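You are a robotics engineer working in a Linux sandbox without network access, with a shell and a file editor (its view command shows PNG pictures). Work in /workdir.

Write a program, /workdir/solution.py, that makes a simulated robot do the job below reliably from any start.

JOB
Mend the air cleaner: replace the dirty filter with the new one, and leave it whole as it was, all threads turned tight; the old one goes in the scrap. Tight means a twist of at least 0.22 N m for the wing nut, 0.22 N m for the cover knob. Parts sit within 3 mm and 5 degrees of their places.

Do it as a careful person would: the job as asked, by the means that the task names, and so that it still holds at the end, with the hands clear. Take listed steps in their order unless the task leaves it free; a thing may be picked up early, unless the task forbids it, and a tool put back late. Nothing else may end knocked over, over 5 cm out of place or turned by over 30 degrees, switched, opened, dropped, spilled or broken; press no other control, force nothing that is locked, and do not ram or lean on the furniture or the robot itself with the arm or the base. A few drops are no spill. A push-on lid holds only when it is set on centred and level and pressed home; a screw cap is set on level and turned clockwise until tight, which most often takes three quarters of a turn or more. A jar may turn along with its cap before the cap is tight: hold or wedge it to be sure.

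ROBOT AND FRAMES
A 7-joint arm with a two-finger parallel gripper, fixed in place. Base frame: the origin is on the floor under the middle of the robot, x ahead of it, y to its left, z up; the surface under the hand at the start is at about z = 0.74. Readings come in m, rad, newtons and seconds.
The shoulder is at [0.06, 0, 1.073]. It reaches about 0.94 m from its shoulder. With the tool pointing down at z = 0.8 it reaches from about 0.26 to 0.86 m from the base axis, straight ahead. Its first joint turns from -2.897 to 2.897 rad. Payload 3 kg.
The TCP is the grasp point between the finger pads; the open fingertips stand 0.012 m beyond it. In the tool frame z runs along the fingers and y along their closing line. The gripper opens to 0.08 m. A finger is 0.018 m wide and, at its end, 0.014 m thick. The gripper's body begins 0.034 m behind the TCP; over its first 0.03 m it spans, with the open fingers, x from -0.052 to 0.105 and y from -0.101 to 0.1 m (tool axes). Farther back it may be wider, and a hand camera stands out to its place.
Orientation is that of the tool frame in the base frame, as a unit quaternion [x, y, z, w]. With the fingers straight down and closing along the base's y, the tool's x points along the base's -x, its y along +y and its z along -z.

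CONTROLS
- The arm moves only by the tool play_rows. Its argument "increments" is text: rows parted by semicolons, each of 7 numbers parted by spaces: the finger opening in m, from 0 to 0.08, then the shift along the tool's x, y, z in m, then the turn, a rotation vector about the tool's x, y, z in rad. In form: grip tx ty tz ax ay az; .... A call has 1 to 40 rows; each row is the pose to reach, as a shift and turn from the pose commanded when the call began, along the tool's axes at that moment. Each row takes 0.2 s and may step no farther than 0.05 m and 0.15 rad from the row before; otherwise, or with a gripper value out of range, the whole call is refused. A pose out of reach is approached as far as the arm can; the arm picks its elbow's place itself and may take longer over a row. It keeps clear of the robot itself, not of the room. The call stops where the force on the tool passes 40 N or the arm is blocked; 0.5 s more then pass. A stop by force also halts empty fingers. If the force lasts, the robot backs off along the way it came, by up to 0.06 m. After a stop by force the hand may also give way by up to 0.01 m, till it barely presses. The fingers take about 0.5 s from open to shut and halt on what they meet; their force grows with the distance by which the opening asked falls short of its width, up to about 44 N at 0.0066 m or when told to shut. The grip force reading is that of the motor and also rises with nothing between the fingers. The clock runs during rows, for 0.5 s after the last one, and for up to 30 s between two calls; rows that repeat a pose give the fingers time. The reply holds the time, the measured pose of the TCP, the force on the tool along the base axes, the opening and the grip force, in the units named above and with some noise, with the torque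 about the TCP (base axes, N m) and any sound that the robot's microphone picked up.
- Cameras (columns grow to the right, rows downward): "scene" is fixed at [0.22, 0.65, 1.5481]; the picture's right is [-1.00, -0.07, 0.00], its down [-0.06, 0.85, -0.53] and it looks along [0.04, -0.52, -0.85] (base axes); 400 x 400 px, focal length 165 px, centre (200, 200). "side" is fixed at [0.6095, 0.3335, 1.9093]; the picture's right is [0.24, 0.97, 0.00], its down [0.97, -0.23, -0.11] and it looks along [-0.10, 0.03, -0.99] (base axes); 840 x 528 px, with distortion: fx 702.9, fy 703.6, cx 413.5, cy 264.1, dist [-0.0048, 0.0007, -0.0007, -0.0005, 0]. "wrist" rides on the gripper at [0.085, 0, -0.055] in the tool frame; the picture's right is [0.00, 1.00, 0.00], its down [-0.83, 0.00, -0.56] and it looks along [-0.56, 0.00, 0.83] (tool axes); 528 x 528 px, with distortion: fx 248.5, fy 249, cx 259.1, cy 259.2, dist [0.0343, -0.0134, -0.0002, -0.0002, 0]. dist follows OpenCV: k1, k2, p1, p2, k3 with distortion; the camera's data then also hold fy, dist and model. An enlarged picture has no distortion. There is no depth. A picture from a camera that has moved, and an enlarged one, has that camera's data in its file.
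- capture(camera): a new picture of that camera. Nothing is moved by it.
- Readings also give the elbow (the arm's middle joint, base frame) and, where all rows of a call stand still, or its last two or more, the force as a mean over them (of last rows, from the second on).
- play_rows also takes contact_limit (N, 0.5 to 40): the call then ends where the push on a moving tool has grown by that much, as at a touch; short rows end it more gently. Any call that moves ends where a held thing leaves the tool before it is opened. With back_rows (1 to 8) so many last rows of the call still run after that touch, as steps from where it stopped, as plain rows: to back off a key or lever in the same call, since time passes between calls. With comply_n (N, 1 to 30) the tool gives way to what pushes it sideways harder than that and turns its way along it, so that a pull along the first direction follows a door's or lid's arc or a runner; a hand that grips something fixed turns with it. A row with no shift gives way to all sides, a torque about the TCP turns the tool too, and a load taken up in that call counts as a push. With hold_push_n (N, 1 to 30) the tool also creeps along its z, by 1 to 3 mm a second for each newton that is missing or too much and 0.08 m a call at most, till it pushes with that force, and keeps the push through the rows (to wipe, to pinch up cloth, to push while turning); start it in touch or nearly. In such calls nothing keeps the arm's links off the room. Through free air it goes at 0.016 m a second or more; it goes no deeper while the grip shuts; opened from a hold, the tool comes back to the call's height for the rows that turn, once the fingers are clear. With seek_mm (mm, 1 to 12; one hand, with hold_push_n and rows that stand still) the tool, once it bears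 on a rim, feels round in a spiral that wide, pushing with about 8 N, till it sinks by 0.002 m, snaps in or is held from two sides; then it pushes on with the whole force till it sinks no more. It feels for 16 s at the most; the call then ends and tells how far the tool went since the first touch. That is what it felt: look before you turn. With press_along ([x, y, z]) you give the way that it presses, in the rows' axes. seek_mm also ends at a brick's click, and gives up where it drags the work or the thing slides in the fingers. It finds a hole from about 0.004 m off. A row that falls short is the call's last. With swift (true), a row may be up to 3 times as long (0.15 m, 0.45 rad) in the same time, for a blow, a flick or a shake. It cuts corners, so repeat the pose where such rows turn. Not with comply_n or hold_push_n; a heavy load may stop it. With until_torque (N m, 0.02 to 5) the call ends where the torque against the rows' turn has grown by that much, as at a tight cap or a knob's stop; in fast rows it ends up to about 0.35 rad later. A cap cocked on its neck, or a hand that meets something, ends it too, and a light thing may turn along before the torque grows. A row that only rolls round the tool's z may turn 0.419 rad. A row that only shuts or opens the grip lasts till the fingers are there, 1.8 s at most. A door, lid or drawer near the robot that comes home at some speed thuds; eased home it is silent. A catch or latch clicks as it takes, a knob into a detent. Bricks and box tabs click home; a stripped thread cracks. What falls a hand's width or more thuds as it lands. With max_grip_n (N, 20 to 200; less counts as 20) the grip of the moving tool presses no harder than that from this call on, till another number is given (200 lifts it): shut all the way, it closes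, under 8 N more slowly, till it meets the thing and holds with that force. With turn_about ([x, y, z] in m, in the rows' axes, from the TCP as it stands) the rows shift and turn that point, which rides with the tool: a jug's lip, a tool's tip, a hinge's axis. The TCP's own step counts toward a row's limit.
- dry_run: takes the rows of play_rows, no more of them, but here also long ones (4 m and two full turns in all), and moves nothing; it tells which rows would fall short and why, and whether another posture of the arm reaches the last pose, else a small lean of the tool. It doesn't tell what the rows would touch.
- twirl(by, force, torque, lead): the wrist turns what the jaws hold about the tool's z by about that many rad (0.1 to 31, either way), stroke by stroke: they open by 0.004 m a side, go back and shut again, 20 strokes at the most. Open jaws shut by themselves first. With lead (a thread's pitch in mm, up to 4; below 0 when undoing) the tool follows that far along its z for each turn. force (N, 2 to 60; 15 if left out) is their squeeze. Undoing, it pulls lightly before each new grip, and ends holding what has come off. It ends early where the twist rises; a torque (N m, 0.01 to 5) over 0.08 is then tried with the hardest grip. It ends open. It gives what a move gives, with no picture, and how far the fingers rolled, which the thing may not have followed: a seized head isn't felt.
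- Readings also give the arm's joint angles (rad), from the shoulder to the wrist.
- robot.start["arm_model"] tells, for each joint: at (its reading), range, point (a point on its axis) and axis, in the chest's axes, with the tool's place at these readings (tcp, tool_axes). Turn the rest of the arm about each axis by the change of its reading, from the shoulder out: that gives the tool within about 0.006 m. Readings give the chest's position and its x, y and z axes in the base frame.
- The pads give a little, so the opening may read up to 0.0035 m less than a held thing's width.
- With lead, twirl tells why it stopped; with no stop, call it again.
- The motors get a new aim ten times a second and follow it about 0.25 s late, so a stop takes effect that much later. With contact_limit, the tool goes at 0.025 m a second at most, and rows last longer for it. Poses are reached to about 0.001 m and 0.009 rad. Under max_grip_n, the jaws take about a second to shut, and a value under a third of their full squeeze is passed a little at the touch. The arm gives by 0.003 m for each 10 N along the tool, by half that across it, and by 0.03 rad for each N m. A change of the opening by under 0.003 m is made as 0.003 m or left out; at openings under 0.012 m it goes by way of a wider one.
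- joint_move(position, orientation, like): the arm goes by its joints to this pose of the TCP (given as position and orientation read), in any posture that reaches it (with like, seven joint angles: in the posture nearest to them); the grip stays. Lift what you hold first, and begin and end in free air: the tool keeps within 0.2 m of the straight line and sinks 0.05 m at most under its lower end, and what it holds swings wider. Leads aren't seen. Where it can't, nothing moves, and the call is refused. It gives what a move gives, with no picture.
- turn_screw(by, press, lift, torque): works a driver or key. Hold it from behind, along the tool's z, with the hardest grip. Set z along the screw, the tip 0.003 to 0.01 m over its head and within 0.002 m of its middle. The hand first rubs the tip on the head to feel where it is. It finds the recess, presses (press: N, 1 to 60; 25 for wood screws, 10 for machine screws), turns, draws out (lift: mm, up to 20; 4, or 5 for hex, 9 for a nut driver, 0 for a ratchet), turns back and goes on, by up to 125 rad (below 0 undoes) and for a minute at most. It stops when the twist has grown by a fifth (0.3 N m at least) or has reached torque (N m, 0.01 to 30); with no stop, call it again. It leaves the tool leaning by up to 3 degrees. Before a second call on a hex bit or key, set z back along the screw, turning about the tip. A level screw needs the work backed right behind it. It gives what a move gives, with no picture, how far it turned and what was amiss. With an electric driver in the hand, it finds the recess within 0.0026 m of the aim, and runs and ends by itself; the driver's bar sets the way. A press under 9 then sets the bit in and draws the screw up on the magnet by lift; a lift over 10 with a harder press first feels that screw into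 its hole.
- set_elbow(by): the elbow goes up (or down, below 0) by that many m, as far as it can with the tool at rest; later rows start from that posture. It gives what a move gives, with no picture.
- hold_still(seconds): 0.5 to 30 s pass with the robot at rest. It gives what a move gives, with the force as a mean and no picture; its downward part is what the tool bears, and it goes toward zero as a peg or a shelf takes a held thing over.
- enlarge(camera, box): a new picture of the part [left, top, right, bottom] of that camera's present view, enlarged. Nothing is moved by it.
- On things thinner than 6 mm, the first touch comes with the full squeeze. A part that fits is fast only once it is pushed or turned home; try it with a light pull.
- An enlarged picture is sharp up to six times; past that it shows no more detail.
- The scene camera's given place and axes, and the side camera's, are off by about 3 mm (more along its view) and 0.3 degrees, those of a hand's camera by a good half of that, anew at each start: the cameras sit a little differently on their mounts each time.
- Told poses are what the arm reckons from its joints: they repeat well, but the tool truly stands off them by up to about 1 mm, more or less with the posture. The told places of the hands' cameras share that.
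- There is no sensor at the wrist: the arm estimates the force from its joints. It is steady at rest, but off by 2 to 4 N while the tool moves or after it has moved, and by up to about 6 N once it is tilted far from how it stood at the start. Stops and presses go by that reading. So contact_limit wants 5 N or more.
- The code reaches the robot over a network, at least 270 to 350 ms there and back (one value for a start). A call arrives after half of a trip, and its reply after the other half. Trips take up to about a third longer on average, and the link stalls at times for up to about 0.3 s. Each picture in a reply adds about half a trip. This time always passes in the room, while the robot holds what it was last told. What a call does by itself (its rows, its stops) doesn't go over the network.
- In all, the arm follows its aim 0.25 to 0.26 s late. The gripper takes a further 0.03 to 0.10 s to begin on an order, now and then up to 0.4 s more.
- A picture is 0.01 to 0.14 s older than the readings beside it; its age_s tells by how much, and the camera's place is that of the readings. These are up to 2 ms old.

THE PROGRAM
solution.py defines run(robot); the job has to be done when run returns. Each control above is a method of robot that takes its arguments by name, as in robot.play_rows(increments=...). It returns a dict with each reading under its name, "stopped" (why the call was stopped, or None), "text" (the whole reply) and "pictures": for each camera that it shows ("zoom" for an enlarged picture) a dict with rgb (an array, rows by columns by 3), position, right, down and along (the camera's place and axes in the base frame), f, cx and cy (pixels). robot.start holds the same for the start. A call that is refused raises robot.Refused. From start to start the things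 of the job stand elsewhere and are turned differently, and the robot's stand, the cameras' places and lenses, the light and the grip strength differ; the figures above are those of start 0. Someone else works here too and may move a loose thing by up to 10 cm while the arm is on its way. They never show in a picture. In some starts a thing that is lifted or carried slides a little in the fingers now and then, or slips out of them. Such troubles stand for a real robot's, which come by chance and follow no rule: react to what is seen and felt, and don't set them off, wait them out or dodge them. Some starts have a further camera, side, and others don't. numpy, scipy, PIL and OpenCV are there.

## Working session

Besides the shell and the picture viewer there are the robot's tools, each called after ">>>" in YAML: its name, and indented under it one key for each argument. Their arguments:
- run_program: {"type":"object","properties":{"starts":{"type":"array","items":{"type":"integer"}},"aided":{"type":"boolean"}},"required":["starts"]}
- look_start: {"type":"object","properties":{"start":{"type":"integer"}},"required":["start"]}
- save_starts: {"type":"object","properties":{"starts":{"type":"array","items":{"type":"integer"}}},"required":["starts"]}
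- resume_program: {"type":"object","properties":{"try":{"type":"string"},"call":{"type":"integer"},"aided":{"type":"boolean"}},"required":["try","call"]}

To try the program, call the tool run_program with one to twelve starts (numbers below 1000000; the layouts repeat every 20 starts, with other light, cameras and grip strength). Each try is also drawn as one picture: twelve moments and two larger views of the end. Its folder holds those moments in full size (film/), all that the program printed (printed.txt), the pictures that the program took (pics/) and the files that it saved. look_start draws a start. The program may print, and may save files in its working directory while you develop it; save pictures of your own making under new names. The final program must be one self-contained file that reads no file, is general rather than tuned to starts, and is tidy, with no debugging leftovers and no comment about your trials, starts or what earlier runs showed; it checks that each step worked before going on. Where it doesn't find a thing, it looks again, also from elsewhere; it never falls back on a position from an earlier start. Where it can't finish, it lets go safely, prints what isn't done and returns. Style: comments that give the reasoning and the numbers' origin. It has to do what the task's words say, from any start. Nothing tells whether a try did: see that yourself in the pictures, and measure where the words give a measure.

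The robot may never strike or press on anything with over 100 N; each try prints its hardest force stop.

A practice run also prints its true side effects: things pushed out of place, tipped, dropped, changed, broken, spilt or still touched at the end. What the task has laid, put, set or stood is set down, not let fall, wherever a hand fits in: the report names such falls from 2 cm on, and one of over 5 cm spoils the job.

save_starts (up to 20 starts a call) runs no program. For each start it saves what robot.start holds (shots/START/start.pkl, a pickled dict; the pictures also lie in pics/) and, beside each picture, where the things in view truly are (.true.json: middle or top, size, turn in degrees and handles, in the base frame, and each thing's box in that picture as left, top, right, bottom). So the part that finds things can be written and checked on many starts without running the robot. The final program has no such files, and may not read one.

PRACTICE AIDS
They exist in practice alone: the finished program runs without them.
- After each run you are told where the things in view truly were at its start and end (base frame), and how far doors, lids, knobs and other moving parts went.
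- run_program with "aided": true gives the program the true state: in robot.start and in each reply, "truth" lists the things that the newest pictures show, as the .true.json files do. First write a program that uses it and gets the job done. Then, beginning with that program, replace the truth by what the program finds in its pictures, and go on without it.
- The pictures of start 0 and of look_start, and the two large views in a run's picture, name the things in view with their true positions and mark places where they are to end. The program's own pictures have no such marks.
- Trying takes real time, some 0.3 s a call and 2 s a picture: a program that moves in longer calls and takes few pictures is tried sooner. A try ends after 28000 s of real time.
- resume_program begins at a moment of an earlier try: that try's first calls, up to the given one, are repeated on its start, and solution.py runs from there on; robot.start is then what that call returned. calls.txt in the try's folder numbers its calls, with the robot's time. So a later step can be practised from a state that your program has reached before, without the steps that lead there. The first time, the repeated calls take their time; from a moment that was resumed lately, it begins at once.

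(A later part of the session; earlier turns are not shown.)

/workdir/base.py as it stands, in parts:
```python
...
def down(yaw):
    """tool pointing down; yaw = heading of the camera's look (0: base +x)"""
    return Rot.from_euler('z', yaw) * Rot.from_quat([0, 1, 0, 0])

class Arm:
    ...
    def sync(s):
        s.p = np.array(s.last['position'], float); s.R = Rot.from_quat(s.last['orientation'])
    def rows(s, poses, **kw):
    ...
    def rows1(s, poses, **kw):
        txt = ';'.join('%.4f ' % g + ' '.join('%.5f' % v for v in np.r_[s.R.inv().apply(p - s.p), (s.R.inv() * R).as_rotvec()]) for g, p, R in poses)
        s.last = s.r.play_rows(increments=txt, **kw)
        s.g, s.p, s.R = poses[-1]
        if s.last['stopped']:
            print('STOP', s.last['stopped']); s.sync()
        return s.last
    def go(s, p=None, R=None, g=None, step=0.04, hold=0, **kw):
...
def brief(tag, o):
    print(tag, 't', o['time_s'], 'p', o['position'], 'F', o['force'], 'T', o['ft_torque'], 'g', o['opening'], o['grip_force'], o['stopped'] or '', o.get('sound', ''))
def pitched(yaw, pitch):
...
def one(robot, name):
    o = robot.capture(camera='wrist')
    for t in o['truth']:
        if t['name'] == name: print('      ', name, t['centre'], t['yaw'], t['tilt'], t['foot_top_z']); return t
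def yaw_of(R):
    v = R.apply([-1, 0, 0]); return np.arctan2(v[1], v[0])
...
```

```bash
cd /workdir && ls runs && cat runs/015_start0/printed.txt | tail -60; tail -5 runs/014_start0/calls.txt
```

```text
002_start0
003_start0
004_start0
005_start0
006_start0
007_start0
008_start0
009_start0
010_start0
011_start0
012_start0
013_start0
014_start0
015_start0
       cover knob [0.496, 0.233, 0.752] -87.0 0 [0.74, 0.765]
STOP stopped in row 20: the force on the tool changed by as much as was asked; the commanded pose now lies on the row's line, as far along as the tool got
dx 0.0040 t 1013.0 p [0.5786, 0.1996, 0.8732] F [-0.2, -0.6, -0.7] T [-0.01, -0.1, -0.24] g 0.0 0.1 stopped in row 20: the force on the tool changed by as much as was asked; the commanded pose now lies on the row's line, as far along as the tool got 
       cover knob [0.496, 0.233, 0.752] -87.0 0 [0.74, 0.765]
STOP stopped in row 21: the force on the tool changed by as much as was asked; the commanded pose now lies on the row's line, as far along as the tool got
dx 0.0030 t 1021.5 p [0.5779, 0.1995, 0.8733] F [1.2, -1.5, -0.6] T [0.0, 0.14, -0.17] g 0.0 0.0 stopped in row 21: the force on the tool changed by as much as was asked; the commanded pose now lies on the row's line, as far along as the tool got 
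       cover knob [0.496, 0.233, 0.752] -87.0 0 [0.74, 0.765]
STOP stopped in row 3: the force on the tool passed its limit at 40 N (the readings are from after the stop); the commanded pose is now the measured one
== seek time_s: 1027.1 | position: [0.5766, 0.2011, 0.8736] | orientation: [0.864, -0.503, 0.001, 0.002] | force: [1.7, -0.6, 0.1] | mean force: [0.04, -2.79, 7.45] | ft_torque: [-0.02, 0.17, -0.2] | opening: 0.0 | grip_force: 0.1 | joint angles: [0.072, 0.337, 0.297, 2.203, -0.173, 0.625, -1.595] | joints allow a turn about the tool's z of: [4.363, -2.618] | the tool went since the first touch: [-0.0012, 0.0015, 0.0001] | stops so far: 1, the hardest at 40 N | stopped in row 3: the force on the tool passed its limit at 40 N (the readings are from after the stop); the commanded pose is now the measured one
       cover knob [0.496, 0.233, 0.752] -87.0 0 [0.74, 0.765]
STOP stopped in row 19: the force on the tool changed by as much as was asked; the commanded pose now lies on the row's line, as far along as the tool got
dx 0.0020 t 1035.2 p [0.5778, 0.1995, 0.8734] F [1.3, -2.0, 0.5] T [0.11, 0.18, -0.1] g 0.0 0.0 stopped in row 19: the force on the tool changed by as much as was asked; the commanded pose now lies on the row's line, as far along as the tool got 
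       cover knob [0.496, 0.233, 0.752] -87.0 0 [0.74, 0.765]
STOP stopped in row 21: the force on the tool changed by as much as was asked; the commanded pose now lies on the row's line, as far along as the tool got
dx 0.0010 t 1043.7 p [0.5756, 0.2002, 0.8734] F [0.6, -0.3, -0.7] T [-0.19, 0.01, -0.06] g 0.0 0.0 stopped in row 21: the force on the tool changed by as much as was asked; the commanded pose now lies on the row's line, as far along as the tool got 
       cover knob [0.496, 0.233, 0.752] -87.0 0 [0.74, 0.765]
STOP stopped in row 20: the force on the tool changed by as much as was asked; the commanded pose now lies on the row's line, as far along as the tool got
dx 0.0000 t 1052.1 p [0.5754, 0.2004, 0.8733] F [-0.2, -1.6, 0.7] T [-0.06, 0.08, -0.07] g 0.0 0.0 stopped in row 20: the force on the tool changed by as much as was asked; the commanded pose now lies on the row's line, as far along as the tool got 
       cover knob [0.496, 0.233, 0.752] -87.0 0 [0.74, 0.765]
STOP stopped in row 21: the force on the tool changed by as much as was asked; the commanded pose now lies on the row's line, as far along as the tool got
dx -0.0010 t 1060.6 p [0.5734, 0.1999, 0.8734] F [0.5, -0.1, -1.0] T [-0.17, 0.01, -0.03] g 0.0 0.2 stopped in row 21: the force on the tool changed by as much as was asked; the commanded pose now lies on the row's line, as far along as the tool got 
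       cover knob [0.496, 0.233, 0.752] -87.0 0 [0.74, 0.765]
STOP stopped in row 20: the force on the tool changed by as much as was asked; the commanded pose now lies on the row's line, as far along as the tool got
dx -0.0020 t 1068.9 p [0.5731, 0.1997, 0.8734] F [0.3, -0.4, 0.4] T [-0.25, 0.05, -0.2] g 0.0 0.1 stopped in row 20: the force on the tool changed by as much as was asked; the commanded pose now lies on the row's line, as far along as the tool got 
       cover knob [0.496, 0.233, 0.752] -87.0 0 [0.74, 0.765]
STOP stopped in row 21: the force on the tool changed by as much as was asked; the commanded pose now lies on the row's line, as far along as the tool got
dx 0.0000 t 1077.6 p [0.5749, 0.2002, 0.8733] F [0.9, -1.3, -0.6] T [0.03, 0.19, -0.19] g 0.0 0.1 stopped in row 21: the force on the tool changed by as much as was asked; the commanded pose now lies on the row's line, as far along as the tool got 
       cover knob [0.496, 0.233, 0.752] -87.0 0 [0.74, 0.765]
first t 1087.6 p [0.5743, 0.1994, 0.8734] F [0.7, -1.4, 2.6] T [-0.21, 0.09, -0.09] g 0.0 0.1  
       cover knob [0.496, 0.233, 0.752] -87.0 0 [0.74, 0.765]
pull t 1090.1 p [0.5751, 0.1997, 0.8767] F [0.9, -0.3, -0.6] T [-0.23, 0.07, -0.08] g 0.0 0.1  
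       cover knob [0.496, 0.233, 0.752] -87.0 0 [0.74, 0.765]
STOP stopped in row 2: the force on the tool passed its limit at 40 N (the readings are from after the stop); the commanded pose is now the measured one
turn t 1100.4 p [0.5746, 0.1996, 0.8733] F [1.0, -0.5, 0.5] T [-0.04, 0.17, -0.21] g 0.0 33.6 stopped in row 2: the force on the tool passed its limit at 40 N (the readings are from after the stop); the commanded pose is now the measured one 
       cover knob [0.496, 0.233, 0.752] -87.0 0 [0.74, 0.765]
twist -0.02 -0.21 open 0.0 33.3 dq 0.0 yaw 117.2
       cover knob [0.496, 0.233, 0.752] -87.0 0 [0.74, 0.765]
twist -0.03 -0.37 open 0.0 34.3 dq -0.002 yaw 109.2
       cover knob [0.496, 0.233, 0.752] -87.0 0 [0.74, 0.765]
twist 0.18 -0.04 open 0.0053 44.3 dq 0.0 yaw 101.2
       cover knob [0.496, 0.233, 0.752] -87.0 0 [0.74, 0.765]
twist 0.17 0.02 open 0.0053 43.9 dq -0.001 yaw 93.2
       cover knob [0.496, 0.233, 0.752] -87.0 0 [0.74, 0.765]
twist 0.1 -0.05 open 0.0053 43.2 dq -0.005 yaw 85.2
       cover knob [0.496, 0.233, 0.752] -87.0 0 [0.74, 0.765]
twist 0.14 -0.16 open 0.0053 44.3 dq -0.002 yaw 77.2
       cover knob [0.496, 0.233, 0.752] -87.0 0 [0.74, 0.765]
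twist 0.19 0.12 open 0.005 43.5 dq -0.012 yaw 69.2
       cover knob [0.496, 0.233, 0.752] -87.0 0 [0.74, 0.765]
STOP stopped in row 4: the force on the tool passed its limit at 40 N (the readings are from after the stop); the commanded pose is now the measured one
twist 0.04 -0.06 open 0.0 33.4 dq 0.0 yaw 61.2
       cover knob [0.496, 0.233, 0.752] -87.0 0 [0.74, 0.765]
twist 0.0 -0.14 open 0.0 33.9 dq 0.0 yaw 53.2
       cover knob [0.496, 0.233, 0.752] -87.0 0 [0.74, 0.765]
twist 0.16 0.13 open 0.0053 44.4 dq 0.001 yaw 45.2
       cover knob [0.496, 0.233, 0.752] -87.0 0 [0.74, 0.765]
twist 0.27 0.16 open 0.0053 43.7 dq -0.004 yaw 37.2
       cover knob [0.496, 0.233, 0.752] -87.0 0 [0.74, 0.765]
twist 0.13 -0.02 open 0.0053 43.8 dq 0.0 yaw 29.2
       cover knob [0.496, 0.233, 0.752] -87.0 0 [0.74, 0.765]
404 1077.2 s play_rows
405 1082.7 s play_rows
406 1083.1 s capture
407 1085.2 s play_rows
408 1085.6 s capture
```

>>> resume_program:
  try: "014_start0"
  call: 360
  aided: true

```text
start 0: the program ran to its end; ended at 1233 s after 129 calls; force stops 2, the hardest at 40 N; side effects: none; picture: runs/016_start0/film.png
truly, at the start (base frame, m): filter middle [0.489, 0.136, 0.756], turned -50.0 degrees; filter cover middle [0.575, 0.2, 0.817], turned -90.0 degrees; cover knob middle [0.575, 0.2, 0.862], turned -90.0 degrees; scrap top [0.575, -0.025, 0.744], turned -90.0 degrees
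truly, at the end (base frame, m): filter cover middle [0.575, 0.2, 0.817], turned -90.0 degrees; cover knob middle [0.496, 0.233, 0.752], turned -87.0 degrees; dirty filter middle [0.574, -0.025, 0.76], turned -90.0 degrees; scrap top [0.575, -0.025, 0.744], turned -90.0 degrees; scrap tray middle [0.575, -0.025, 0.755], turned -90.0 degrees; air cleaner leaflet middle [0.843, 0.517, 0.873], turned -107.0 degrees
1 stopped in row 20: the force on the tool changed by as much as was asked; the commanded pose now lies on the row's line, as far along as the tool got 
       cover knob [0.496, 0.233, 0.752] -87.0 0 [0.74, 0.765]
first t 1091.9 p [0.575, 0.1995, 0.8734] F [1.3, -1.9, 2.0] T [-0.22, 0.28, -0.12] g 0.0 0.2  
       cover knob [0.496, 0.233, 0.752] -87.0 0 [0.74, 0.765]
pull t 1094.4 p [0.5745, 0.1996, 0.8767] F [1.6, -0.7, -1.4] T [-0.2, 0.26, -0.09] g 0.0 0.2  
       cover knob [0.496, 0.233, 0.752] -87.0 0 [0.74, 0.765]
turn t 1108.6 p [0.5748, 0.1997, 0.8735] F [0.3, -0.3, 3.5] T [-0.17, 0.02, -0.11] g 0.0 34.1  
       cover knob [0.496, 0.233, 0.752] -87.0 0 [0.74, 0.765]
STOP stopped in row 3: the force on the tool passed its limit at 40 N (the readings are from after the stop); the commanded pose is now the measured one
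turn t 1118.8 p [0.5749, 0.1998, 0.8723] F [0.5, -1.6, -0.8] T [0.22, 0.32, -0.26] g 0.0053 43.6 stopped in row 3: the force on the tool passed its limit at 40 N (the readings are from after the stop); the commanded pose is now the measured one 
       cover knob [0.496, 0.233, 0.752] -87.0 0 [0.74, 0.765]
twist 0.04 -0.27 open 0.0053 44.1 dq 0.0 yaw 109.7
       cover knob [0.496, 0.233, 0.752] -87.0 0 [0.74, 0.765]
twist 0.16 0.02 open 0.0053 43.9 dq -0.008 yaw 101.7
       cover knob [0.496, 0.233, 0.752] -87.0 0 [0.74, 0.765]
twist 0.15 0.02 open 0.0053 44.3 dq -0.008 yaw 93.7
       cover knob [0.496, 0.233, 0.752] -87.0 0 [0.74, 0.765]
twist 0.12 -0.1 open 0.0053 43.7 dq -0.003 yaw 85.7
       cover knob [0.496, 0.233, 0.752] -87.0 0 [0.74, 0.765]
twist 0.14 0.0 open 0.0053 43.8 dq 0.0 yaw 77.7
       cover knob [0.496, 0.233, 0.752] -87.0 0 [0.74, 0.765]
twist 0.17 0.1 open 0.0053 44.1 dq -0.01 yaw 69.7
       cover knob [0.496, 0.233, 0.752] -87.0 0 [0.74, 0.765]
twist 0.16 0.15 open 0.0053 44.8 dq -0.002 yaw 61.7
       cover knob [0.496, 0.233, 0.752] -87.0 0 [0.74, 0.765]
twist 0.15 0.07 open 0.0053 43.8 dq 0.0 yaw 53.7
       cover knob [0.496, 0.233, 0.752] -87.0 0 [0.74, 0.765]
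twist 0.22 0.07 open 0.0053 43.6 dq -0.003 yaw 45.7
       cover knob [0.496, 0.233, 0.752] -87.0 0 [0.74, 0.765]
twist 0.2 0.11 open 0.0053 44.1 dq 0.0 yaw 37.7
       cover knob [0.496, 0.233, 0.752] -87.0 0 [0.74, 0.765]
twist 0.22 0.06 open 0.0053 44.1 dq 0.0 yaw 29.7
       cover knob [0.496, 0.233, 0.752] -87.0 0 [0.74, 0.765]
twist 0.12 0.02 open 0.0053 43.7 dq -0.005 yaw 21.7
       cover knob [0.496, 0.233, 0.752] -87.0 0 [0.74, 0.765]
```

```bash
cd /workdir && head -12 runs/016_start0/printed.txt | cut -c1-250; sed -n 340,375p runs/014_start0/calls.txt; head -30 runs/014_start0/printed.txt | cut -c1-200; cat runs/016_start0/calls.txt | sed -n 355,370p
```

```text
       cover knob [0.496, 0.233, 0.752] -87.0 0 [0.74, 0.765]
STOP stopped in row 9: the force on the tool changed by as much as was asked; the commanded pose now lies on the row's line, as far along as the tool got
down t 1002.8 p [0.496, 0.2334, 0.7815] F [0.4, -0.7, 0.7] T [-0.08, 0.01, -0.27] g 0.0554 0.1 stopped in row 9: the force on the tool changed by as much as was asked; the commanded pose now lies on the row's line, as far along as the tool got 
grip t 1005.5 p [0.4959, 0.2333, 0.7815] F [0.9, -1.0, -0.7] T [-0.06, 0.11, -0.26] g 0.0 0.1  
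       cover knob [0.496, 0.233, 0.752] -87.0 0 [0.74, 0.765]
STOP stopped in row 21: the force on the tool changed by as much as was asked; the commanded pose now lies on the row's line, as far along as the tool got
dx 0.0040 t 1017.7 p [0.579, 0.2003, 0.8732] F [-0.1, 0.7, 0.1] T [-0.25, -0.06, -0.09] g 0.0 0.1 stopped in row 21: the force on the tool changed by as much as was asked; the commanded pose now lies on the row's line, as far along as the tool got 
       cover knob [0.496, 0.233, 0.752] -87.0 0 [0.74, 0.765]
STOP stopped in row 21: the force on the tool changed by as much as was asked; the commanded pose now lies on the row's line, as far along as the tool got
dx 0.0030 t 1026.1 p [0.5776, 0.1998, 0.8733] F [1.6, -0.7, -1.9] T [-0.16, 0.09, -0.1] g 0.0 0.0 stopped in row 21: the force on the tool changed by as much as was asked; the commanded pose now lies on the row's line, as far along as the tool got 
       cover knob [0.496, 0.233, 0.752] -87.0 0 [0.74, 0.765]
STOP stopped in row 3: the force on the tool passed its limit at 40 N (the readings are from after the stop); the commanded pose is now the measured one
340 966.2 s play_rows
341 966.6 s capture
342 968.8 s play_rows
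343 969.9 s play_rows
344 970.3 s capture
345 972.6 s play_rows
346 973.0 s capture
347 974.6 s play_rows
348 975.7 s play_rows
349 976.1 s capture
350 980.1 s play_rows
351 980.6 s capture
352 982.7 s play_rows
353 985.2 s play_rows
354 986.5 s play_rows
355 987.8 s play_rows
356 988.2 s capture
357 990.3 s play_rows
358 991.9 s play_rows
359 993.4 s play_rows
360 996.1 s play_rows
361 996.5 s capture
362 998.5 s play_rows
363 1002.4 s play_rows
364 1003.5 s play_rows
365 1004.0 s capture
366 1009.3 s play_rows
367 1009.8 s capture
368 1011.7 s play_rows
369 1012.9 s play_rows
370 1013.3 s capture
371 1018.5 s play_rows
372 1018.9 s capture
373 1020.7 s play_rows
374 1021.9 s play_rows
375 1022.3 s capture
grip t 930.4 p [0.4708, 0.4008, 0.7989] F [0.7, -0.3, -1.7] T [-0.12, 0.04, -0.12] g 0.0525 29.7  
       filter cover [0.574, 0.2, 0.839] -90.0 0 [0.806, 0.872]
STOP stopped in row 14: the force on the tool changed by as much as was asked; the commanded pose now lies on the row's line, as far along as the tool got
dx 0.0000 t 942.0 p [0.5746, 0.2003, 0.843] F [0.0, -0.9, -0.1] T [0.02, -0.09, -0.21] g 0.0525 29.7 stopped in row 14: the force on the tool changed by as much as was asked; the commanded pose now li
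       filter cover [0.575, 0.2, 0.817] -90.0 0 [0.784, 0.85]
       filter cover [0.576, 0.199, 0.839] -90.0 0 [0.806, 0.872]
STOP stopped in row 8: the force on the tool changed by as much as was asked; the commanded pose now lies on the row's line, as far along as the tool got
dx 0.0010 t 948.5 p [0.5755, 0.1998, 0.8544] F [0.4, -0.5, -2.0] T [-0.13, 0.0, -0.16] g 0.0525 29.6 stopped in row 8: the force on the tool changed by as much as was asked; the commanded pose now lie
       filter cover [0.576, 0.199, 0.828] -90.0 0 [0.795, 0.861]
       filter cover [0.577, 0.2, 0.839] -90.0 0 [0.806, 0.872]
STOP stopped in row 8: the force on the tool changed by as much as was asked; the commanded pose now lies on the row's line, as far along as the tool got
dx 0.0020 t 954.7 p [0.5772, 0.2, 0.8556] F [1.0, -0.4, -0.7] T [-0.21, 0.16, -0.18] g 0.0525 29.8 stopped in row 8: the force on the tool changed by as much as was asked; the commanded pose now lies 
       filter cover [0.577, 0.2, 0.83] -90.0 0 [0.797, 0.863]
       filter cover [0.578, 0.2, 0.839] -90.0 0 [0.806, 0.872]
STOP stopped in row 7: the force on the tool changed by as much as was asked; the commanded pose now lies on the row's line, as far along as the tool got
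dx 0.0030 t 960.7 p [0.5783, 0.2002, 0.8562] F [0.0, -1.2, -1.1] T [-0.09, 0.16, -0.12] g 0.0525 29.5 stopped in row 7: the force on the tool changed by as much as was asked; the commanded pose now li
       filter cover [0.578, 0.2, 0.83] -90.0 0 [0.797, 0.863]
STOP stopped in row 3: it sank and bears again, or is held from two sides; the commanded pose is now the measured one
== seek time_s: 966.2 | position: [0.5758, 0.2002, 0.8429] | orientation: [0.0, 1.0, 0.001, -0.001] | force: [0.7, -0.6, -0.3] | mean force: [-1.16, -1.3, 4.51] | ft_torque: [-0.02, 0.21, -0.11] | ope
       filter cover [0.576, 0.2, 0.817] -90.0 0 [0.784, 0.85]
       filter cover [0.579, 0.199, 0.839] -90.0 0 [0.806, 0.872]
STOP stopped in row 6: the force on the tool changed by as much as was asked; the commanded pose now lies on the row's line, as far along as the tool got
dx 0.0040 t 972.6 p [0.5796, 0.2, 0.8568] F [1.0, -1.7, 0.2] T [-0.04, 0.15, -0.21] g 0.0525 29.6 stopped in row 6: the force on the tool changed by as much as was asked; the commanded pose now lies o
       filter cover [0.58, 0.199, 0.831] -90.0 0 [0.798, 0.864]
       filter cover [0.575, 0.2, 0.839] -90.0 0 [0.806, 0.872]
STOP stopped in row 15: the force on the tool changed by as much as was asked; the commanded pose now lies on the row's line, as far along as the tool got
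dx 0.0000 t 980.1 p [0.5747, 0.2004, 0.843] F [0.9, -0.5, -0.6] T [-0.21, 0.07, -0.07] g 0.0525 29.3 stopped in row 15: the force on the tool changed by as much as was asked; the commanded pose now li
       filter cover [0.575, 0.2, 0.817] -90.0 0 [0.784, 0.85]
       filter cover [0.574, 0.199, 0.817] -90.0 0 [0.784, 0.85]
grip t 996.1 p [0.45, 0.2985, 0.7605] F [1.1, -0.9, -0.7] T [-0.11, 0.0, -0.26] g 0.0 0.0  
355 987.8 s play_rows
356 988.2 s capture
357 990.3 s play_rows
358 991.9 s play_rows
359 993.4 s play_rows
360 996.1 s play_rows
361 998.0 s play_rows
362 998.5 s capture
363 1000.1 s play_rows
364 1002.8 s play_rows
365 1005.5 s play_rows
366 1005.9 s capture
367 1007.6 s play_rows
368 1011.5 s play_rows
369 1012.7 s play_rows
370 1017.7 s play_rows
```

View /workdir/runs/016_start0/film.png

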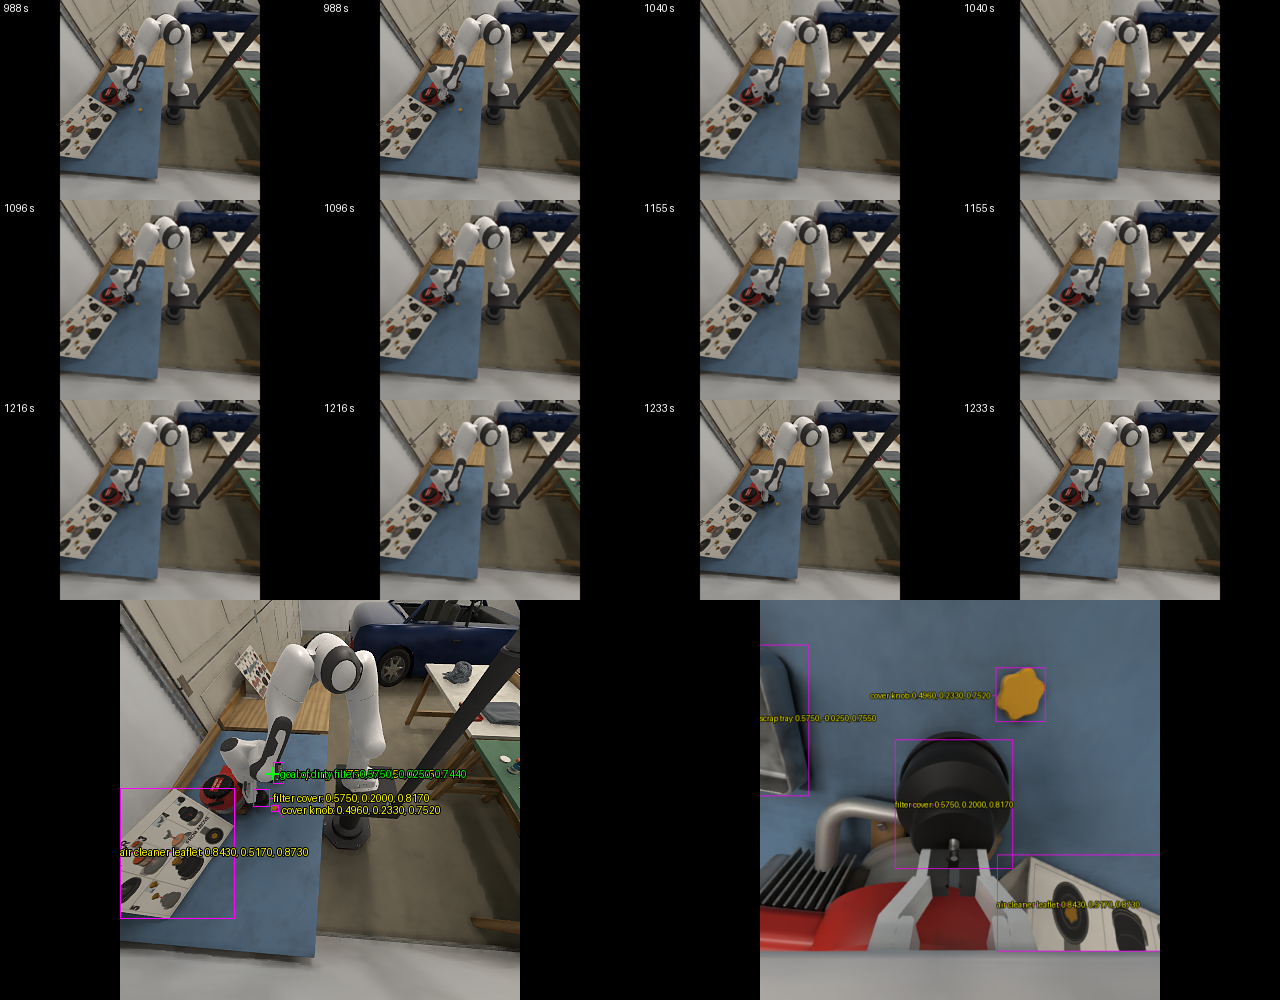

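```bash
cd /workdir && cat >> base.py <<'EOF'
def roll(a, by, g, pre=None, post=None, **kw):
    """pure roll; by>0 = anticlockwise seen from above"""
    n = int(np.ceil(abs(by) / 0.41)); rows = []
    if pre is not None: rows.append('%.4f 0 0 0 0 0 0' % pre)
    rows += ['%.4f 0 0 0 0 0 %.5f' % (g, -by * k / n) for k in range(1, n + 1)]
    if post is not None: rows.append('%.4f 0 0 0 0 0 %.5f' % (post, -by))
    a.last = a.r.play_rows(increments=';'.join(rows), **kw); a.R = a.R * Rot.from_rotvec([0, 0, -by]); a.g = g if post is None else post
    if a.last['stopped']: print('STOP', a.last['stopped'][:90]); a.sync()
    return a.last
EOF
sed -i "s/print('STOP', s.last\['stopped'\])/print('STOP', s.last['stopped'][:80])/; s/o\['stopped'\] or '', o.get('sound', ''))/o.get('sound', ''))/" base.py
cp base.py solution.py && cat >> solution.py <<'EOF'
def run(robot):
    a = Arm(robot); d = np.radians
    c = np.array([0.575, 0.2, 0.0])
    a.go(c + [0, 0, 0.93], down(0), g=0.05); roll(a, d(-60), 0.05); z = 0.871
    a.go(c + [0, 0, z])
    for i in range(14):
        o = roll(a, d(240), 0.0, pre=0.0, max_grip_n=200 if i == 0 else 25); brief('undo %d' % i, o)
        z += 0.00067
        o = a.go(c + [0, 0, z + 0.004], step=0.002, contact_limit=5)
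        if not o['stopped']: break
        a.go(c + [0, 0, z], down(d(180)))
        o = roll(a, d(-240), 0.046, pre=0.046)
    a.go(c + [0, 0, 0.895]); one(robot, 'cover knob')
    for dx in (0.003, 0.002, 0.0015, 0.001, 0.0005, 0, -0.001, -0.002, 0):
        a.go(c + [dx, 0, 0.886], down(d(180)))
        o = a.go(c + [dx, 0, 0.87], step=0.002, contact_limit=5); brief('dx %.4f' % dx, o)
        last = a.p.copy()
        if dx in (0.003, 0.002, 0.001, 0):
            a.go(a.p - [0, 0, 0.001])
            o = roll(a, d(-120), 0.0); brief('  turned', o)
            o = a.go(a.p + [0, 0, 0.005], step=0.002, contact_limit=5); brief('  pull', o); one(robot, 'cover knob')
            a.go(last, down(d(60)))
            o = roll(a, d(120), 0.0); 
            o = a.go(a.p + [0, 0, 0.005], step=0.002, contact_limit=5); brief('  pull2', o)
            if o['stopped']: print('stuck'); break
    a.go(c + [0, 0, 0.886], down(d(180)))
    o = a.go(c + [0, 0, 0.87], step=0.002, contact_limit=5); z = a.p[2] - 0.001; a.go(c + [0, 0, z], down(d(180)))
    for i in range(14):
        o = roll(a, d(-240), 0.0, pre=0.0, until_torque=0.5, max_grip_n=200); brief('turn %d' % i, o); z -= 0.00067
        if o['stopped']: break
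        o = roll(a, d(240), 0.046, pre=0.046); a.go(c + [0, 0, z], down(d(180)))
    one(robot, 'cover knob')
    y = yaw_of(a.R)
    for k in range(10):
        h = robot.hold_still(seconds=1.0); t0 = h['ft_torque'][2]; q0 = h['joint angles'][6]
        o = a.go(g=0.046); h2 = robot.hold_still(seconds=1.0)
        print('twist', round(t0 - h2['ft_torque'][2], 2), t0, 'open', h['opening'], h['grip_force'], 'dq', round(q0 - h2['joint angles'][6], 3), 'yaw', round(np.degrees(y), 1)); one(robot, 'cover knob')
        a.go(g=0.0)
        o = roll(a, d(-6), 0.0); y -= d(6)
        if 'crack' in o['text']: print(o['text']); break
    a.go(g=0.05); a.go(a.p + [0, 0, 0.05])
EOF
```

```text
(no output)
```

>>> run_program:
  starts: [0]
  aided: true

```text
start 0: the program ran to its end; ended at 367 s after 193 calls; force stops 0; side effects: none; picture: runs/017_start0/film.png
truly, at the start (base frame, m): filter middle [0.489, 0.136, 0.756], turned -50.0 degrees; filter cover middle [0.575, 0.2, 0.817], turned -90.0 degrees; cover knob middle [0.575, 0.2, 0.862], turned -90.0 degrees; scrap top [0.575, -0.025, 0.744], turned -90.0 degrees
truly, at the end (base frame, m): filter middle [0.489, 0.136, 0.756], turned -50.0 degrees; filter cover middle [0.575, 0.2, 0.817], turned -90.0 degrees; cover knob middle [0.575, 0.2, 0.862], turned -165.0 degrees; scrap top [0.575, -0.025, 0.744], turned -90.0 degrees; scrap tray middle [0.575, -0.025, 0.755], turned -90.0 degrees; air cleaner leaflet middle [0.843, 0.517, 0.873], turned -107.0 degrees
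1.9] T [0.05, 0.12, -0.1] g 0.0347 25.4 
STOP stopped in row 5: the force on the tool changed by as much as was asked; the com
turn 0 t 190.4 p [0.5745, 0.1994, 0.8796] F [0.8, -0.7, -2.0] T [0.02, 0.11, -0.07] g 0.0344 42.5 
turn 1 t 198.5 p [0.5749, 0.1999, 0.8786] F [-0.5, 1.1, -0.6] T [-0.09, -0.02, -0.06] g 0.0349 44.0 
turn 2 t 206.4 p [0.5745, 0.2005, 0.8777] F [0.5, 3.5, 0.0] T [0.09, -0.06, -0.19] g 0.0347 43.9 
turn 3 t 215.1 p [0.5746, 0.2005, 0.8776] F [1.2, 2.6, -0.2] T [0.04, 0.27, -0.13] g 0.0344 43.2 
turn 4 t 223.4 p [0.5747, 0.2002, 0.8769] F [1.4, 3.9, 0.0] T [-0.14, 0.08, -0.29] g 0.0349 44.0 
turn 5 t 232.0 p [0.5749, 0.2001, 0.8758] F [0.9, -0.2, -0.7] T [0.29, -0.07, -0.07] g 0.0347 44.1 
turn 6 t 240.0 p [0.5746, 0.2001, 0.8752] F [1.4, 4.6, 0.2] T [0.0, -0.22, -0.28] g 0.0347 44.2 
turn 7 t 249.1 p [0.5749, 0.2001, 0.8741] F [1.8, -0.3, -0.8] T [0.09, 0.08, -0.09] g 0.0349 43.9 
turn 8 t 257.3 p [0.5748, 0.2001, 0.8736] F [1.7, 2.5, -0.2] T [0.03, 0.07, -0.11] g 0.0347 43.8 
turn 9 t 265.4 p [0.5746, 0.2004, 0.8731] F [1.8, 2.0, -0.5] T [0.11, -0.08, 0.07] g 0.0347 44.2 
STOP stopped in row 5: the torque grew by the amount asked; the commanded pose is now the measu
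turn 10 t 272.2 p [0.5747, 0.2004, 0.8728] F [5.7, 5.1, -0.6] T [-0.29, 0.4, -0.35] g 0.0349 43.6 
       cover knob [0.575, 0.2, 0.862] -131.0 0 [0.85, 0.875]
twist -0.11 -0.13 open 0.0347 43.3 dq 0.0 yaw 140.4
       cover knob [0.575, 0.2, 0.862] -131.0 0 [0.85, 0.875]
twist 0.3 0.25 open 0.0349 43.8 dq -0.002 yaw 134.4
       cover knob [0.575, 0.2, 0.862] -136.0 0 [0.85, 0.875]
twist 0.2 0.17 open 0.0347 43.6 dq -0.002 yaw 128.4
       cover knob [0.575, 0.2, 0.862] -140.0 0 [0.85, 0.875]
twist 0.01 -0.02 open 0.0349 43.8 dq -0.002 yaw 122.4
       cover knob [0.575, 0.2, 0.862] -144.0 0 [0.85, 0.875]
twist -0.18 -0.28 open 0.0347 44.1 dq 0.0 yaw 116.4
       cover knob [0.575, 0.2, 0.862] -145.0 0 [0.85, 0.875]
twist 0.24 0.08 open 0.0344 43.5 dq -0.004 yaw 110.4
       cover knob [0.575, 0.2, 0.862] -146.0 0 [0.85, 0.875]
twist 0.22 -0.04 open 0.0347 43.7 dq -0.002 yaw 104.4
       cover knob [0.575, 0.2, 0.862] -151.0 0 [0.85, 0.875]
twist 0.2 0.05 open 0.0347 44.4 dq 0.002 yaw 98.4
       cover knob [0.575, 0.2, 0.862] -155.0 0 [0.85, 0.875]
twist 0.2 0.01 open 0.0347 44.0 dq 0.002 yaw 92.4
       cover knob [0.575, 0.2, 0.862] -160.0 0 [0.85, 0.875]
twist 0.22 0.16 open 0.0347 43.7 dq -0.007 yaw 86.4
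       cover knob [0.575, 0.2, 0.862] -164.0 0 [0.85, 0.875]
```

```bash
cd /workdir && grep -v "^STOP stopped in row 2: the force on the tool changed" runs/017_start0/printed.txt | head -70 | cut -c1-150
```

```text
undo 0 t 8.5 p [0.5742, 0.2006, 0.8712] F [-2.9, -1.3, 0.4] T [-0.03, 0.04, 0.05] g 0.0344 44.1 
STOP stopped in row 3: the force on the tool changed by as much as was asked; the com
undo 1 t 18.2 p [0.5734, 0.2004, 0.8721] F [-5.7, -0.1, 0.6] T [-0.05, 0.13, -0.13] g 0.0347 26.3 
STOP stopped in row 3: the force on the tool changed by as much as was asked; the com
undo 2 t 28.6 p [0.5721, 0.2004, 0.8729] F [-17.0, -0.7, 4.5] T [-0.17, 0.19, -0.04] g 0.0349 25.6 
STOP stopped in row 3: the force on the tool changed by as much as was asked; the com
undo 3 t 39.0 p [0.5738, 0.2004, 0.873] F [-5.6, 0.2, 0.4] T [0.08, 0.15, -0.25] g 0.0347 25.4 
STOP stopped in row 3: the force on the tool changed by as much as was asked; the com
undo 4 t 49.4 p [0.5726, 0.2004, 0.8739] F [-11.8, 0.3, 1.7] T [-0.01, 0.26, -0.07] g 0.0347 25.9 
STOP stopped in row 3: the force on the tool changed by as much as was asked; the com
undo 5 t 60.0 p [0.5738, 0.2003, 0.8747] F [-6.0, -0.8, 0.3] T [0.19, 0.01, 0.05] g 0.0349 25.2 
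STOP stopped in row 3: the force on the tool changed by as much as was asked; the com
undo 6 t 70.3 p [0.5732, 0.2005, 0.8754] F [-12.9, -1.6, 1.9] T [-0.08, 0.08, -0.2] g 0.0347 26.2 
STOP stopped in row 3: the force on the tool changed by as much as was asked; the com
undo 7 t 80.8 p [0.5738, 0.2006, 0.8758] F [-3.2, 0.0, 1.8] T [0.05, 0.19, -0.11] g 0.0347 25.6 
STOP stopped in row 3: the force on the tool changed by as much as was asked; the com
undo 8 t 90.8 p [0.5731, 0.2002, 0.8776] F [-9.3, 1.1, 4.3] T [0.01, 0.26, -0.03] g 0.0351 26.0 
STOP stopped in row 3: the force on the tool changed by as much as was asked; the com
undo 9 t 101.4 p [0.5745, 0.2004, 0.8767] F [-1.4, 0.0, -0.1] T [-0.04, 0.36, -0.17] g 0.0347 25.5 
       cover knob [0.576, 0.199, 0.887] 151.0 0 [0.874, 0.899]
STOP stopped in row 4: the force on the tool changed by as much as was asked; the com
dx 0.0030 t 107.5 p [0.5782, 0.1999, 0.8818] F [0.9, -1.2, 0.6] T [-0.04, 0.05, -0.03] g 0.0347 25.8 
  turned t 110.7 p [0.5781, 0.2002, 0.8818] F [-0.3, -1.2, 3.2] T [-0.01, 0.05, -0.15] g 0.0347 25.7 
  pull t 112.1 p [0.5776, 0.2004, 0.8857] F [0.6, -0.5, -0.5] T [0.01, 0.06, -0.25] g 0.0347 25.0 
       cover knob [0.578, 0.199, 0.877] 32.0 0 [0.865, 0.89]
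  pull2 t 117.6 p [0.5779, 0.2005, 0.8868] F [0.9, -1.1, -1.8] T [0.05, 0.23, -0.1] g 0.0347 25.2 
STOP stopped in row 5: the force on the tool changed by as much as was asked; the com
dx 0.0020 t 120.5 p [0.5771, 0.2004, 0.8816] F [-0.6, -0.2, 1.0] T [-0.01, 0.11, -0.03] g 0.0347 25.6 
  turned t 123.7 p [0.5766, 0.2005, 0.8811] F [-1.3, -1.5, 0.4] T [-0.09, 0.09, -0.1] g 0.0347 25.6 
  pull t 125.2 p [0.5771, 0.2005, 0.8857] F [0.0, 0.1, -0.5] T [-0.18, 0.03, -0.13] g 0.0347 25.6 
       cover knob [0.577, 0.2, 0.877] 32.0 0 [0.865, 0.89]
  pull2 t 130.5 p [0.5767, 0.1998, 0.8862] F [0.4, -0.6, -0.4] T [-0.16, 0.04, -0.15] g 0.0347 25.0 
STOP stopped in row 4: the force on the tool changed by as much as was asked; the com
dx 0.0015 t 133.4 p [0.5769, 0.2001, 0.8818] F [0.6, -1.0, -0.4] T [-0.05, 0.14, -0.08] g 0.0347 25.4 
STOP stopped in row 5: the force on the tool changed by as much as was asked; the com
dx 0.0010 t 136.3 p [0.5755, 0.1999, 0.881] F [0.1, -0.9, 0.1] T [-0.02, 0.2, -0.13] g 0.0347 25.4 
  turned t 139.6 p [0.5749, 0.1999, 0.8802] F [0.2, -1.1, -0.2] T [0.05, -0.07, -0.32] g 0.0347 25.3 
  pull t 141.1 p [0.5754, 0.2, 0.885] F [0.5, -1.0, -0.3] T [0.15, 0.06, -0.4] g 0.0347 25.2 
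       cover knob [0.576, 0.199, 0.877] 32.0 0 [0.864, 0.889]
  pull2 t 146.5 p [0.5756, 0.1993, 0.8862] F [1.3, -0.9, -1.2] T [-0.03, 0.13, -0.28] g 0.0347 25.4 
STOP stopped in row 5: the force on the tool changed by as much as was asked; the com
dx 0.0005 t 149.5 p [0.5756, 0.1996, 0.881] F [1.3, -0.2, 0.0] T [-0.13, 0.24, -0.09] g 0.0347 25.5 
STOP stopped in row 7: the force on the tool changed by as much as was asked; the com
dx 0.0000 t 153.0 p [0.5742, 0.2005, 0.8766] F [1.2, -0.5, 0.2] T [-0.05, 0.19, -0.14] g 0.0347 25.3 
  turned t 156.2 p [0.5748, 0.2008, 0.8761] F [0.1, 1.8, 2.4] T [0.15, 0.06, -0.05] g 0.0347 25.1 
STOP stopped in row 3: the force on the tool changed by as much as was asked; the com
  pull t 157.7 p [0.5748, 0.2008, 0.8761] F [0.2, -0.8, -0.1] T [0.2, 0.01, -0.06] g 0.0347 25.6 
       cover knob [0.575, 0.2, 0.868] 31.0 0 [0.856, 0.881]
  pull2 t 163.0 p [0.5743, 0.1999, 0.8818] F [1.2, -0.9, -1.1] T [0.05, 0.25, -0.23] g 0.0347 25.5 
STOP stopped in row 7: the force on the tool changed by as much as was asked; the com
dx -0.0010 t 166.5 p [0.5741, 0.2004, 0.8767] F [0.9, -0.2, 0.0] T [0.02, 0.08, -0.21] g 0.0347 25.3 
STOP stopped in row 6: the force on the tool changed by as much as was asked; the com
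dx -0.0020 t 169.7 p [0.5736, 0.1998, 0.8802] F [1.7, -1.0, -0.5] T [-0.02, 0.2, -0.14] g 0.0347 25.6 
STOP stopped in row 5: the force on the tool changed by as much as was asked; the com
dx 0.0000 t 172.8 p [0.5742, 0.1993, 0.8805] F [0.7, -1.2, 0.2] T [-0.08, 0.17, -0.12] g 0.0347 25.7 
  turned t 176.2 p [0.5745, 0.2001, 0.8797] F [3.6, 2.9, -0.8] T [0.29, 0.05, -0.09] g 0.0347 25.4 
  pull t 177.7 p [0.5743, 0.1985, 0.8848] F [0.7, -0.9, -1.3] T [0.05, 0.18, -0.15] g 0.0347 25.3 
       cover knob [0.574, 0.198, 0.877] 32.0 0 [0.864, 0.889]
  pull2 t 183.0 p [0.5743, 0.1989, 0.8856] F [1.1, -0.9, -1.9] T [0.05, 0.12, -0.1] g 0.0347 25.4 
STOP stopped in row 5: the force on the tool changed by as much as was asked; the com
turn 0 t 190.4 p [0.5745, 0.1994, 0.8796] F [0.8, -0.7, -2.0] T [0.02, 0.11, -0.07] g 0.0344 42.5 
turn 1 t 198.5 p [0.5749, 0.1999, 0.8786] F [-0.5, 1.1, -0.6] T [-0.09, -0.02, -0.06] g 0.0349 44.0 
turn 2 t 206.4 p [0.5745, 0.2005, 0.8777] F [0.5, 3.5, 0.0] T [0.09, -0.06, -0.19] g 0.0347 43.9 
turn 3 t 215.1 p [0.5746, 0.2005, 0.8776] F [1.2, 2.6, -0.2] T [0.04, 0.27, -0.13] g 0.0344 43.2 
turn 4 t 223.4 p [0.5747, 0.2002, 0.8769] F [1.4, 3.9, 0.0] T [-0.14, 0.08, -0.29] g 0.0349 44.0 
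turn 5 t 232.0 p [0.5749, 0.2001, 0.8758] F [0.9, -0.2, -0.7] T [0.29, -0.07, -0.07] g 0.0347 44.1 
turn 6 t 240.0 p [0.5746, 0.2001, 0.8752] F [1.4, 4.6, 0.2] T [0.0, -0.22, -0.28] g 0.0347 44.2 
turn 7 t 249.1 p [0.5749, 0.2001, 0.8741] F [1.8, -0.3, -0.8] T [0.09, 0.08, -0.09] g 0.0349 43.9 
turn 8 t 257.3 p [0.5748, 0.2001, 0.8736] F [1.7, 2.5, -0.2] T [0.03, 0.07, -0.11] g 0.0347 43.8 
turn 9 t 265.4 p [0.5746, 0.2004, 0.8731] F [1.8, 2.0, -0.5] T [0.11, -0.08, 0.07] g 0.0347 44.2 
```

```bash
cd /workdir && tail -8 runs/017_start0/calls.txt; cp base.py solution.py && cat >> solution.py <<'EOF'
def run(robot):
    a = Arm(robot); d = np.radians
    c = np.array([0.575, 0.2, 0.0]); print(robot.start['position'], robot.start['opening']); a.g = 0.05
    y = yaw_of(a.R); a.go(c + [0, 0, 0.871], down(y)); a.go(g=0.0, max_grip_n=200)
    for k in range(22):
        o = roll(a, d(-6), 0.0); y -= d(6)
        if 'crack' in o['text']: print(o['text']); break
        hs = [robot.hold_still(seconds=0.5) for i in range(3)]
        print('k', k, 'T', o['ft_torque'][2], [h['ft_torque'][2] for h in hs], 'F', hs[-1]['force'], 'open', hs[-1]['opening'], hs[-1]['grip_force'], 'yaw', round(np.degrees(y), 1), round(np.degrees(yaw_of(Rot.from_quat(hs[-1]['orientation']))), 1))
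        if k % 3 == 2:
            one(robot, 'cover knob')
            a.go(g=0.046); print('  opened', [robot.hold_still(seconds=0.5)['ft_torque'][2] for i in range(3)]); a.go(g=0.0)
    a.go(g=0.05); a.go(a.p + [0, 0, 0.05])
EOF
```

```text
186 357.4 s hold_still
187 358.7 s play_rows
188 360.8 s hold_still
189 361.2 s capture
190 362.7 s play_rows
191 363.8 s play_rows
192 365.3 s play_rows
193 366.7 s play_rows
```

>>> resume_program:
  try: "017_start0"
  call: 192
  aided: true

```text
start 0: the program ran to its end; ended at 552 s after 134 calls; force stops 0; side effects: none; picture: runs/018_start0/film.png
truly, at the start (base frame, m): filter middle [0.489, 0.136, 0.756], turned -50.0 degrees; filter cover middle [0.575, 0.2, 0.817], turned -90.0 degrees; cover knob middle [0.575, 0.2, 0.862], turned -90.0 degrees; scrap top [0.575, -0.025, 0.744], turned -90.0 degrees
truly, at the end (base frame, m): filter middle [0.489, 0.136, 0.756], turned -50.0 degrees; filter cover middle [0.575, 0.2, 0.817], turned -90.0 degrees; cover knob middle [0.575, 0.2, 0.862], turned -172.0 degrees; scrap top [0.575, -0.025, 0.744], turned -90.0 degrees; scrap tray middle [0.575, -0.025, 0.755], turned -90.0 degrees; air cleaner leaflet middle [0.843, 0.517, 0.873], turned -107.0 degrees
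[0.5746, 0.2003, 0.8735] 0.0498
k 0 T 0.54 [-0.11, 0.02, -0.18] F [3.4, 1.2, -1.3] open 0.0344 43.2 yaw 76.7 75.3
k 1 T 0.44 [-0.06, -0.14, -0.29] F [2.5, 4.1, -0.7] open 0.0344 42.8 yaw 70.7 69.9
k 2 T 1.16 [0.34, 0.15, -0.24] F [1.2, 0.0, -0.8] open 0.0344 43.5 yaw 64.7 63.9
       cover knob [0.575, 0.2, 0.862] -166.0 0 [0.85, 0.875]
  opened [0.0, 0.01, 0.0]
k 3 T 0.46 [0.29, -0.35, -0.12] F [-0.6, 1.3, -0.3] open 0.0347 44.0 yaw 58.7 57.6
k 4 T 0.68 [0.0, -0.03, -0.19] F [2.5, -0.6, 0.1] open 0.0344 44.1 yaw 52.7 51.3
k 5 T 0.38 [0.01, 0.38, 0.24] F [1.1, 2.2, -0.3] open 0.0342 44.2 yaw 46.7 45.8
       cover knob [0.575, 0.2, 0.862] -167.0 0 [0.85, 0.875]
  opened [-0.23, -0.23, -0.23]
k 6 T 0.96 [-0.12, -0.14, -0.24] F [1.1, 0.4, 0.0] open 0.0344 43.8 yaw 40.7 40.0
k 7 T 0.74 [0.32, 0.27, -0.22] F [4.2, -1.4, -0.5] open 0.0347 43.9 yaw 34.7 33.7
k 8 T 0.51 [0.03, -0.19, -0.79] F [-1.3, -0.4, 0.0] open 0.0344 43.9 yaw 28.7 27.3
       cover knob [0.575, 0.2, 0.862] -168.0 0 [0.85, 0.875]
  opened [-0.14, -0.15, -0.15]
k 9 T 0.41 [0.28, 0.04, -0.45] F [1.6, 0.4, -0.1] open 0.0344 43.8 yaw 22.7 21.9
k 10 T 0.68 [0.04, 0.2, -0.22] F [-3.0, 0.8, -0.9] open 0.0344 43.4 yaw 16.7 15.7
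k 11 T 0.7 [0.39, 0.22, -0.53] F [-1.3, -0.8, -0.6] open 0.0347 44.0 yaw 10.7 9.8
       cover knob [0.575, 0.2, 0.862] -169.0 0 [0.85, 0.875]
  opened [-0.22, -0.23, -0.22]
k 12 T 0.57 [-0.26, -0.49, -0.49] F [-0.8, -1.3, -1.8] open 0.0344 43.0 yaw 4.7 3.3
k 13 T 0.88 [0.02, 0.04, 0.18] F [0.1, -2.0, -2.1] open 0.0344 42.6 yaw -1.3 -2.2
k 14 T 0.91 [0.16, -0.26, -0.17] F [0.8, 0.4, -0.4] open 0.0344 43.1 yaw -7.3 -8.1
       cover knob [0.575, 0.2, 0.862] -170.0 0 [0.85, 0.875]
  opened [-0.15, -0.14, -0.15]
k 15 T 0.87 [0.3, 0.2, 0.11] F [-2.1, -0.8, 0.9] open 0.0347 44.1 yaw -13.3 -14.6
k 16 T 0.0 [-0.22, -0.59, 0.04] F [2.4, 0.1, -0.8] open 0.0344 44.1 yaw -19.3 -20.6
k 17 T 0.72 [0.15, -0.11, 0.05] F [0.4, -1.1, 0.1] open 0.0344 43.0 yaw -25.3 -26.1
       cover knob [0.575, 0.2, 0.862] -171.0 0 [0.85, 0.875]
  opened [-0.1, -0.13, -0.12]
k 18 T 0.94 [0.26, -0.02, 0.1] F [1.3, 3.5, 0.1] open 0.0344 44.0 yaw -31.3 -32.0
k 19 T 0.68 [0.2, 0.07, -0.01] F [3.3, 3.7, -1.3] open 0.0347 43.7 yaw -37.3 -38.5
k 20 T 0.56 [0.0, -0.45, -0.29] F [5.3, 2.2, -0.4] open 0.0344 44.0 yaw -43.3 -44.7
       cover knob [0.575, 0.2, 0.862] -172.0 0 [0.85, 0.875]
  opened [-0.2, -0.21, -0.22]
k 21 T 0.12 [0.2, 0.03, 0.03] F [2.8, 3.9, -6.1] open 0.0344 43.6 yaw -49.3 -50.3
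```

```bash
cd /workdir
cp base.py solution.py && cat >> solution.py <<'EOF'
def run(robot):
    a = Arm(robot); d = np.radians
    c = np.array([0.575, 0.2, 0.0]); a.g = 0.05
    def err(tag, o): print(tag, np.round((np.array(o['position']) - a.p) * 1000, 1), np.round(np.degrees((Rot.from_quat(o['orientation']) * a.R.inv()).as_rotvec()), 2))
    for i, yaw in enumerate((0, 180, 60, -60)):
        err('go', a.go(c + [0, 0, 0.93], down(d(yaw))))
        err(' still', a.go()); err(' still', a.go(hold=3)); err(' hold', robot.hold_still(seconds=0.5))
        err(' down', a.go(c + [0, 0, 0.90], step=0.01)); err(' still', a.go())
        err(' down slow', a.go(c + [0, 0, 0.895], step=0.002, contact_limit=5)); err(' still', a.go())
        want = a.p.copy()
        for k in range(4):
            o = a.go(a.p + want - np.array(a.last['position'])); print('   corr', np.round((np.array(o['position']) - want) * 1000, 1), np.round((a.p - want) * 1000, 1))
    a.go(c + [0, 0, 0.9], down(d(-60)))
    for i in range(3):
        err('roll+', roll(a, d(240), 0.05)); err(' still', a.go()); print(a.last['joint angles'])
        err('roll-', roll(a, d(-240), 0.05)); err(' still', a.go()); print(a.last['joint angles'])
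EOF
```

```text
(no output)
```

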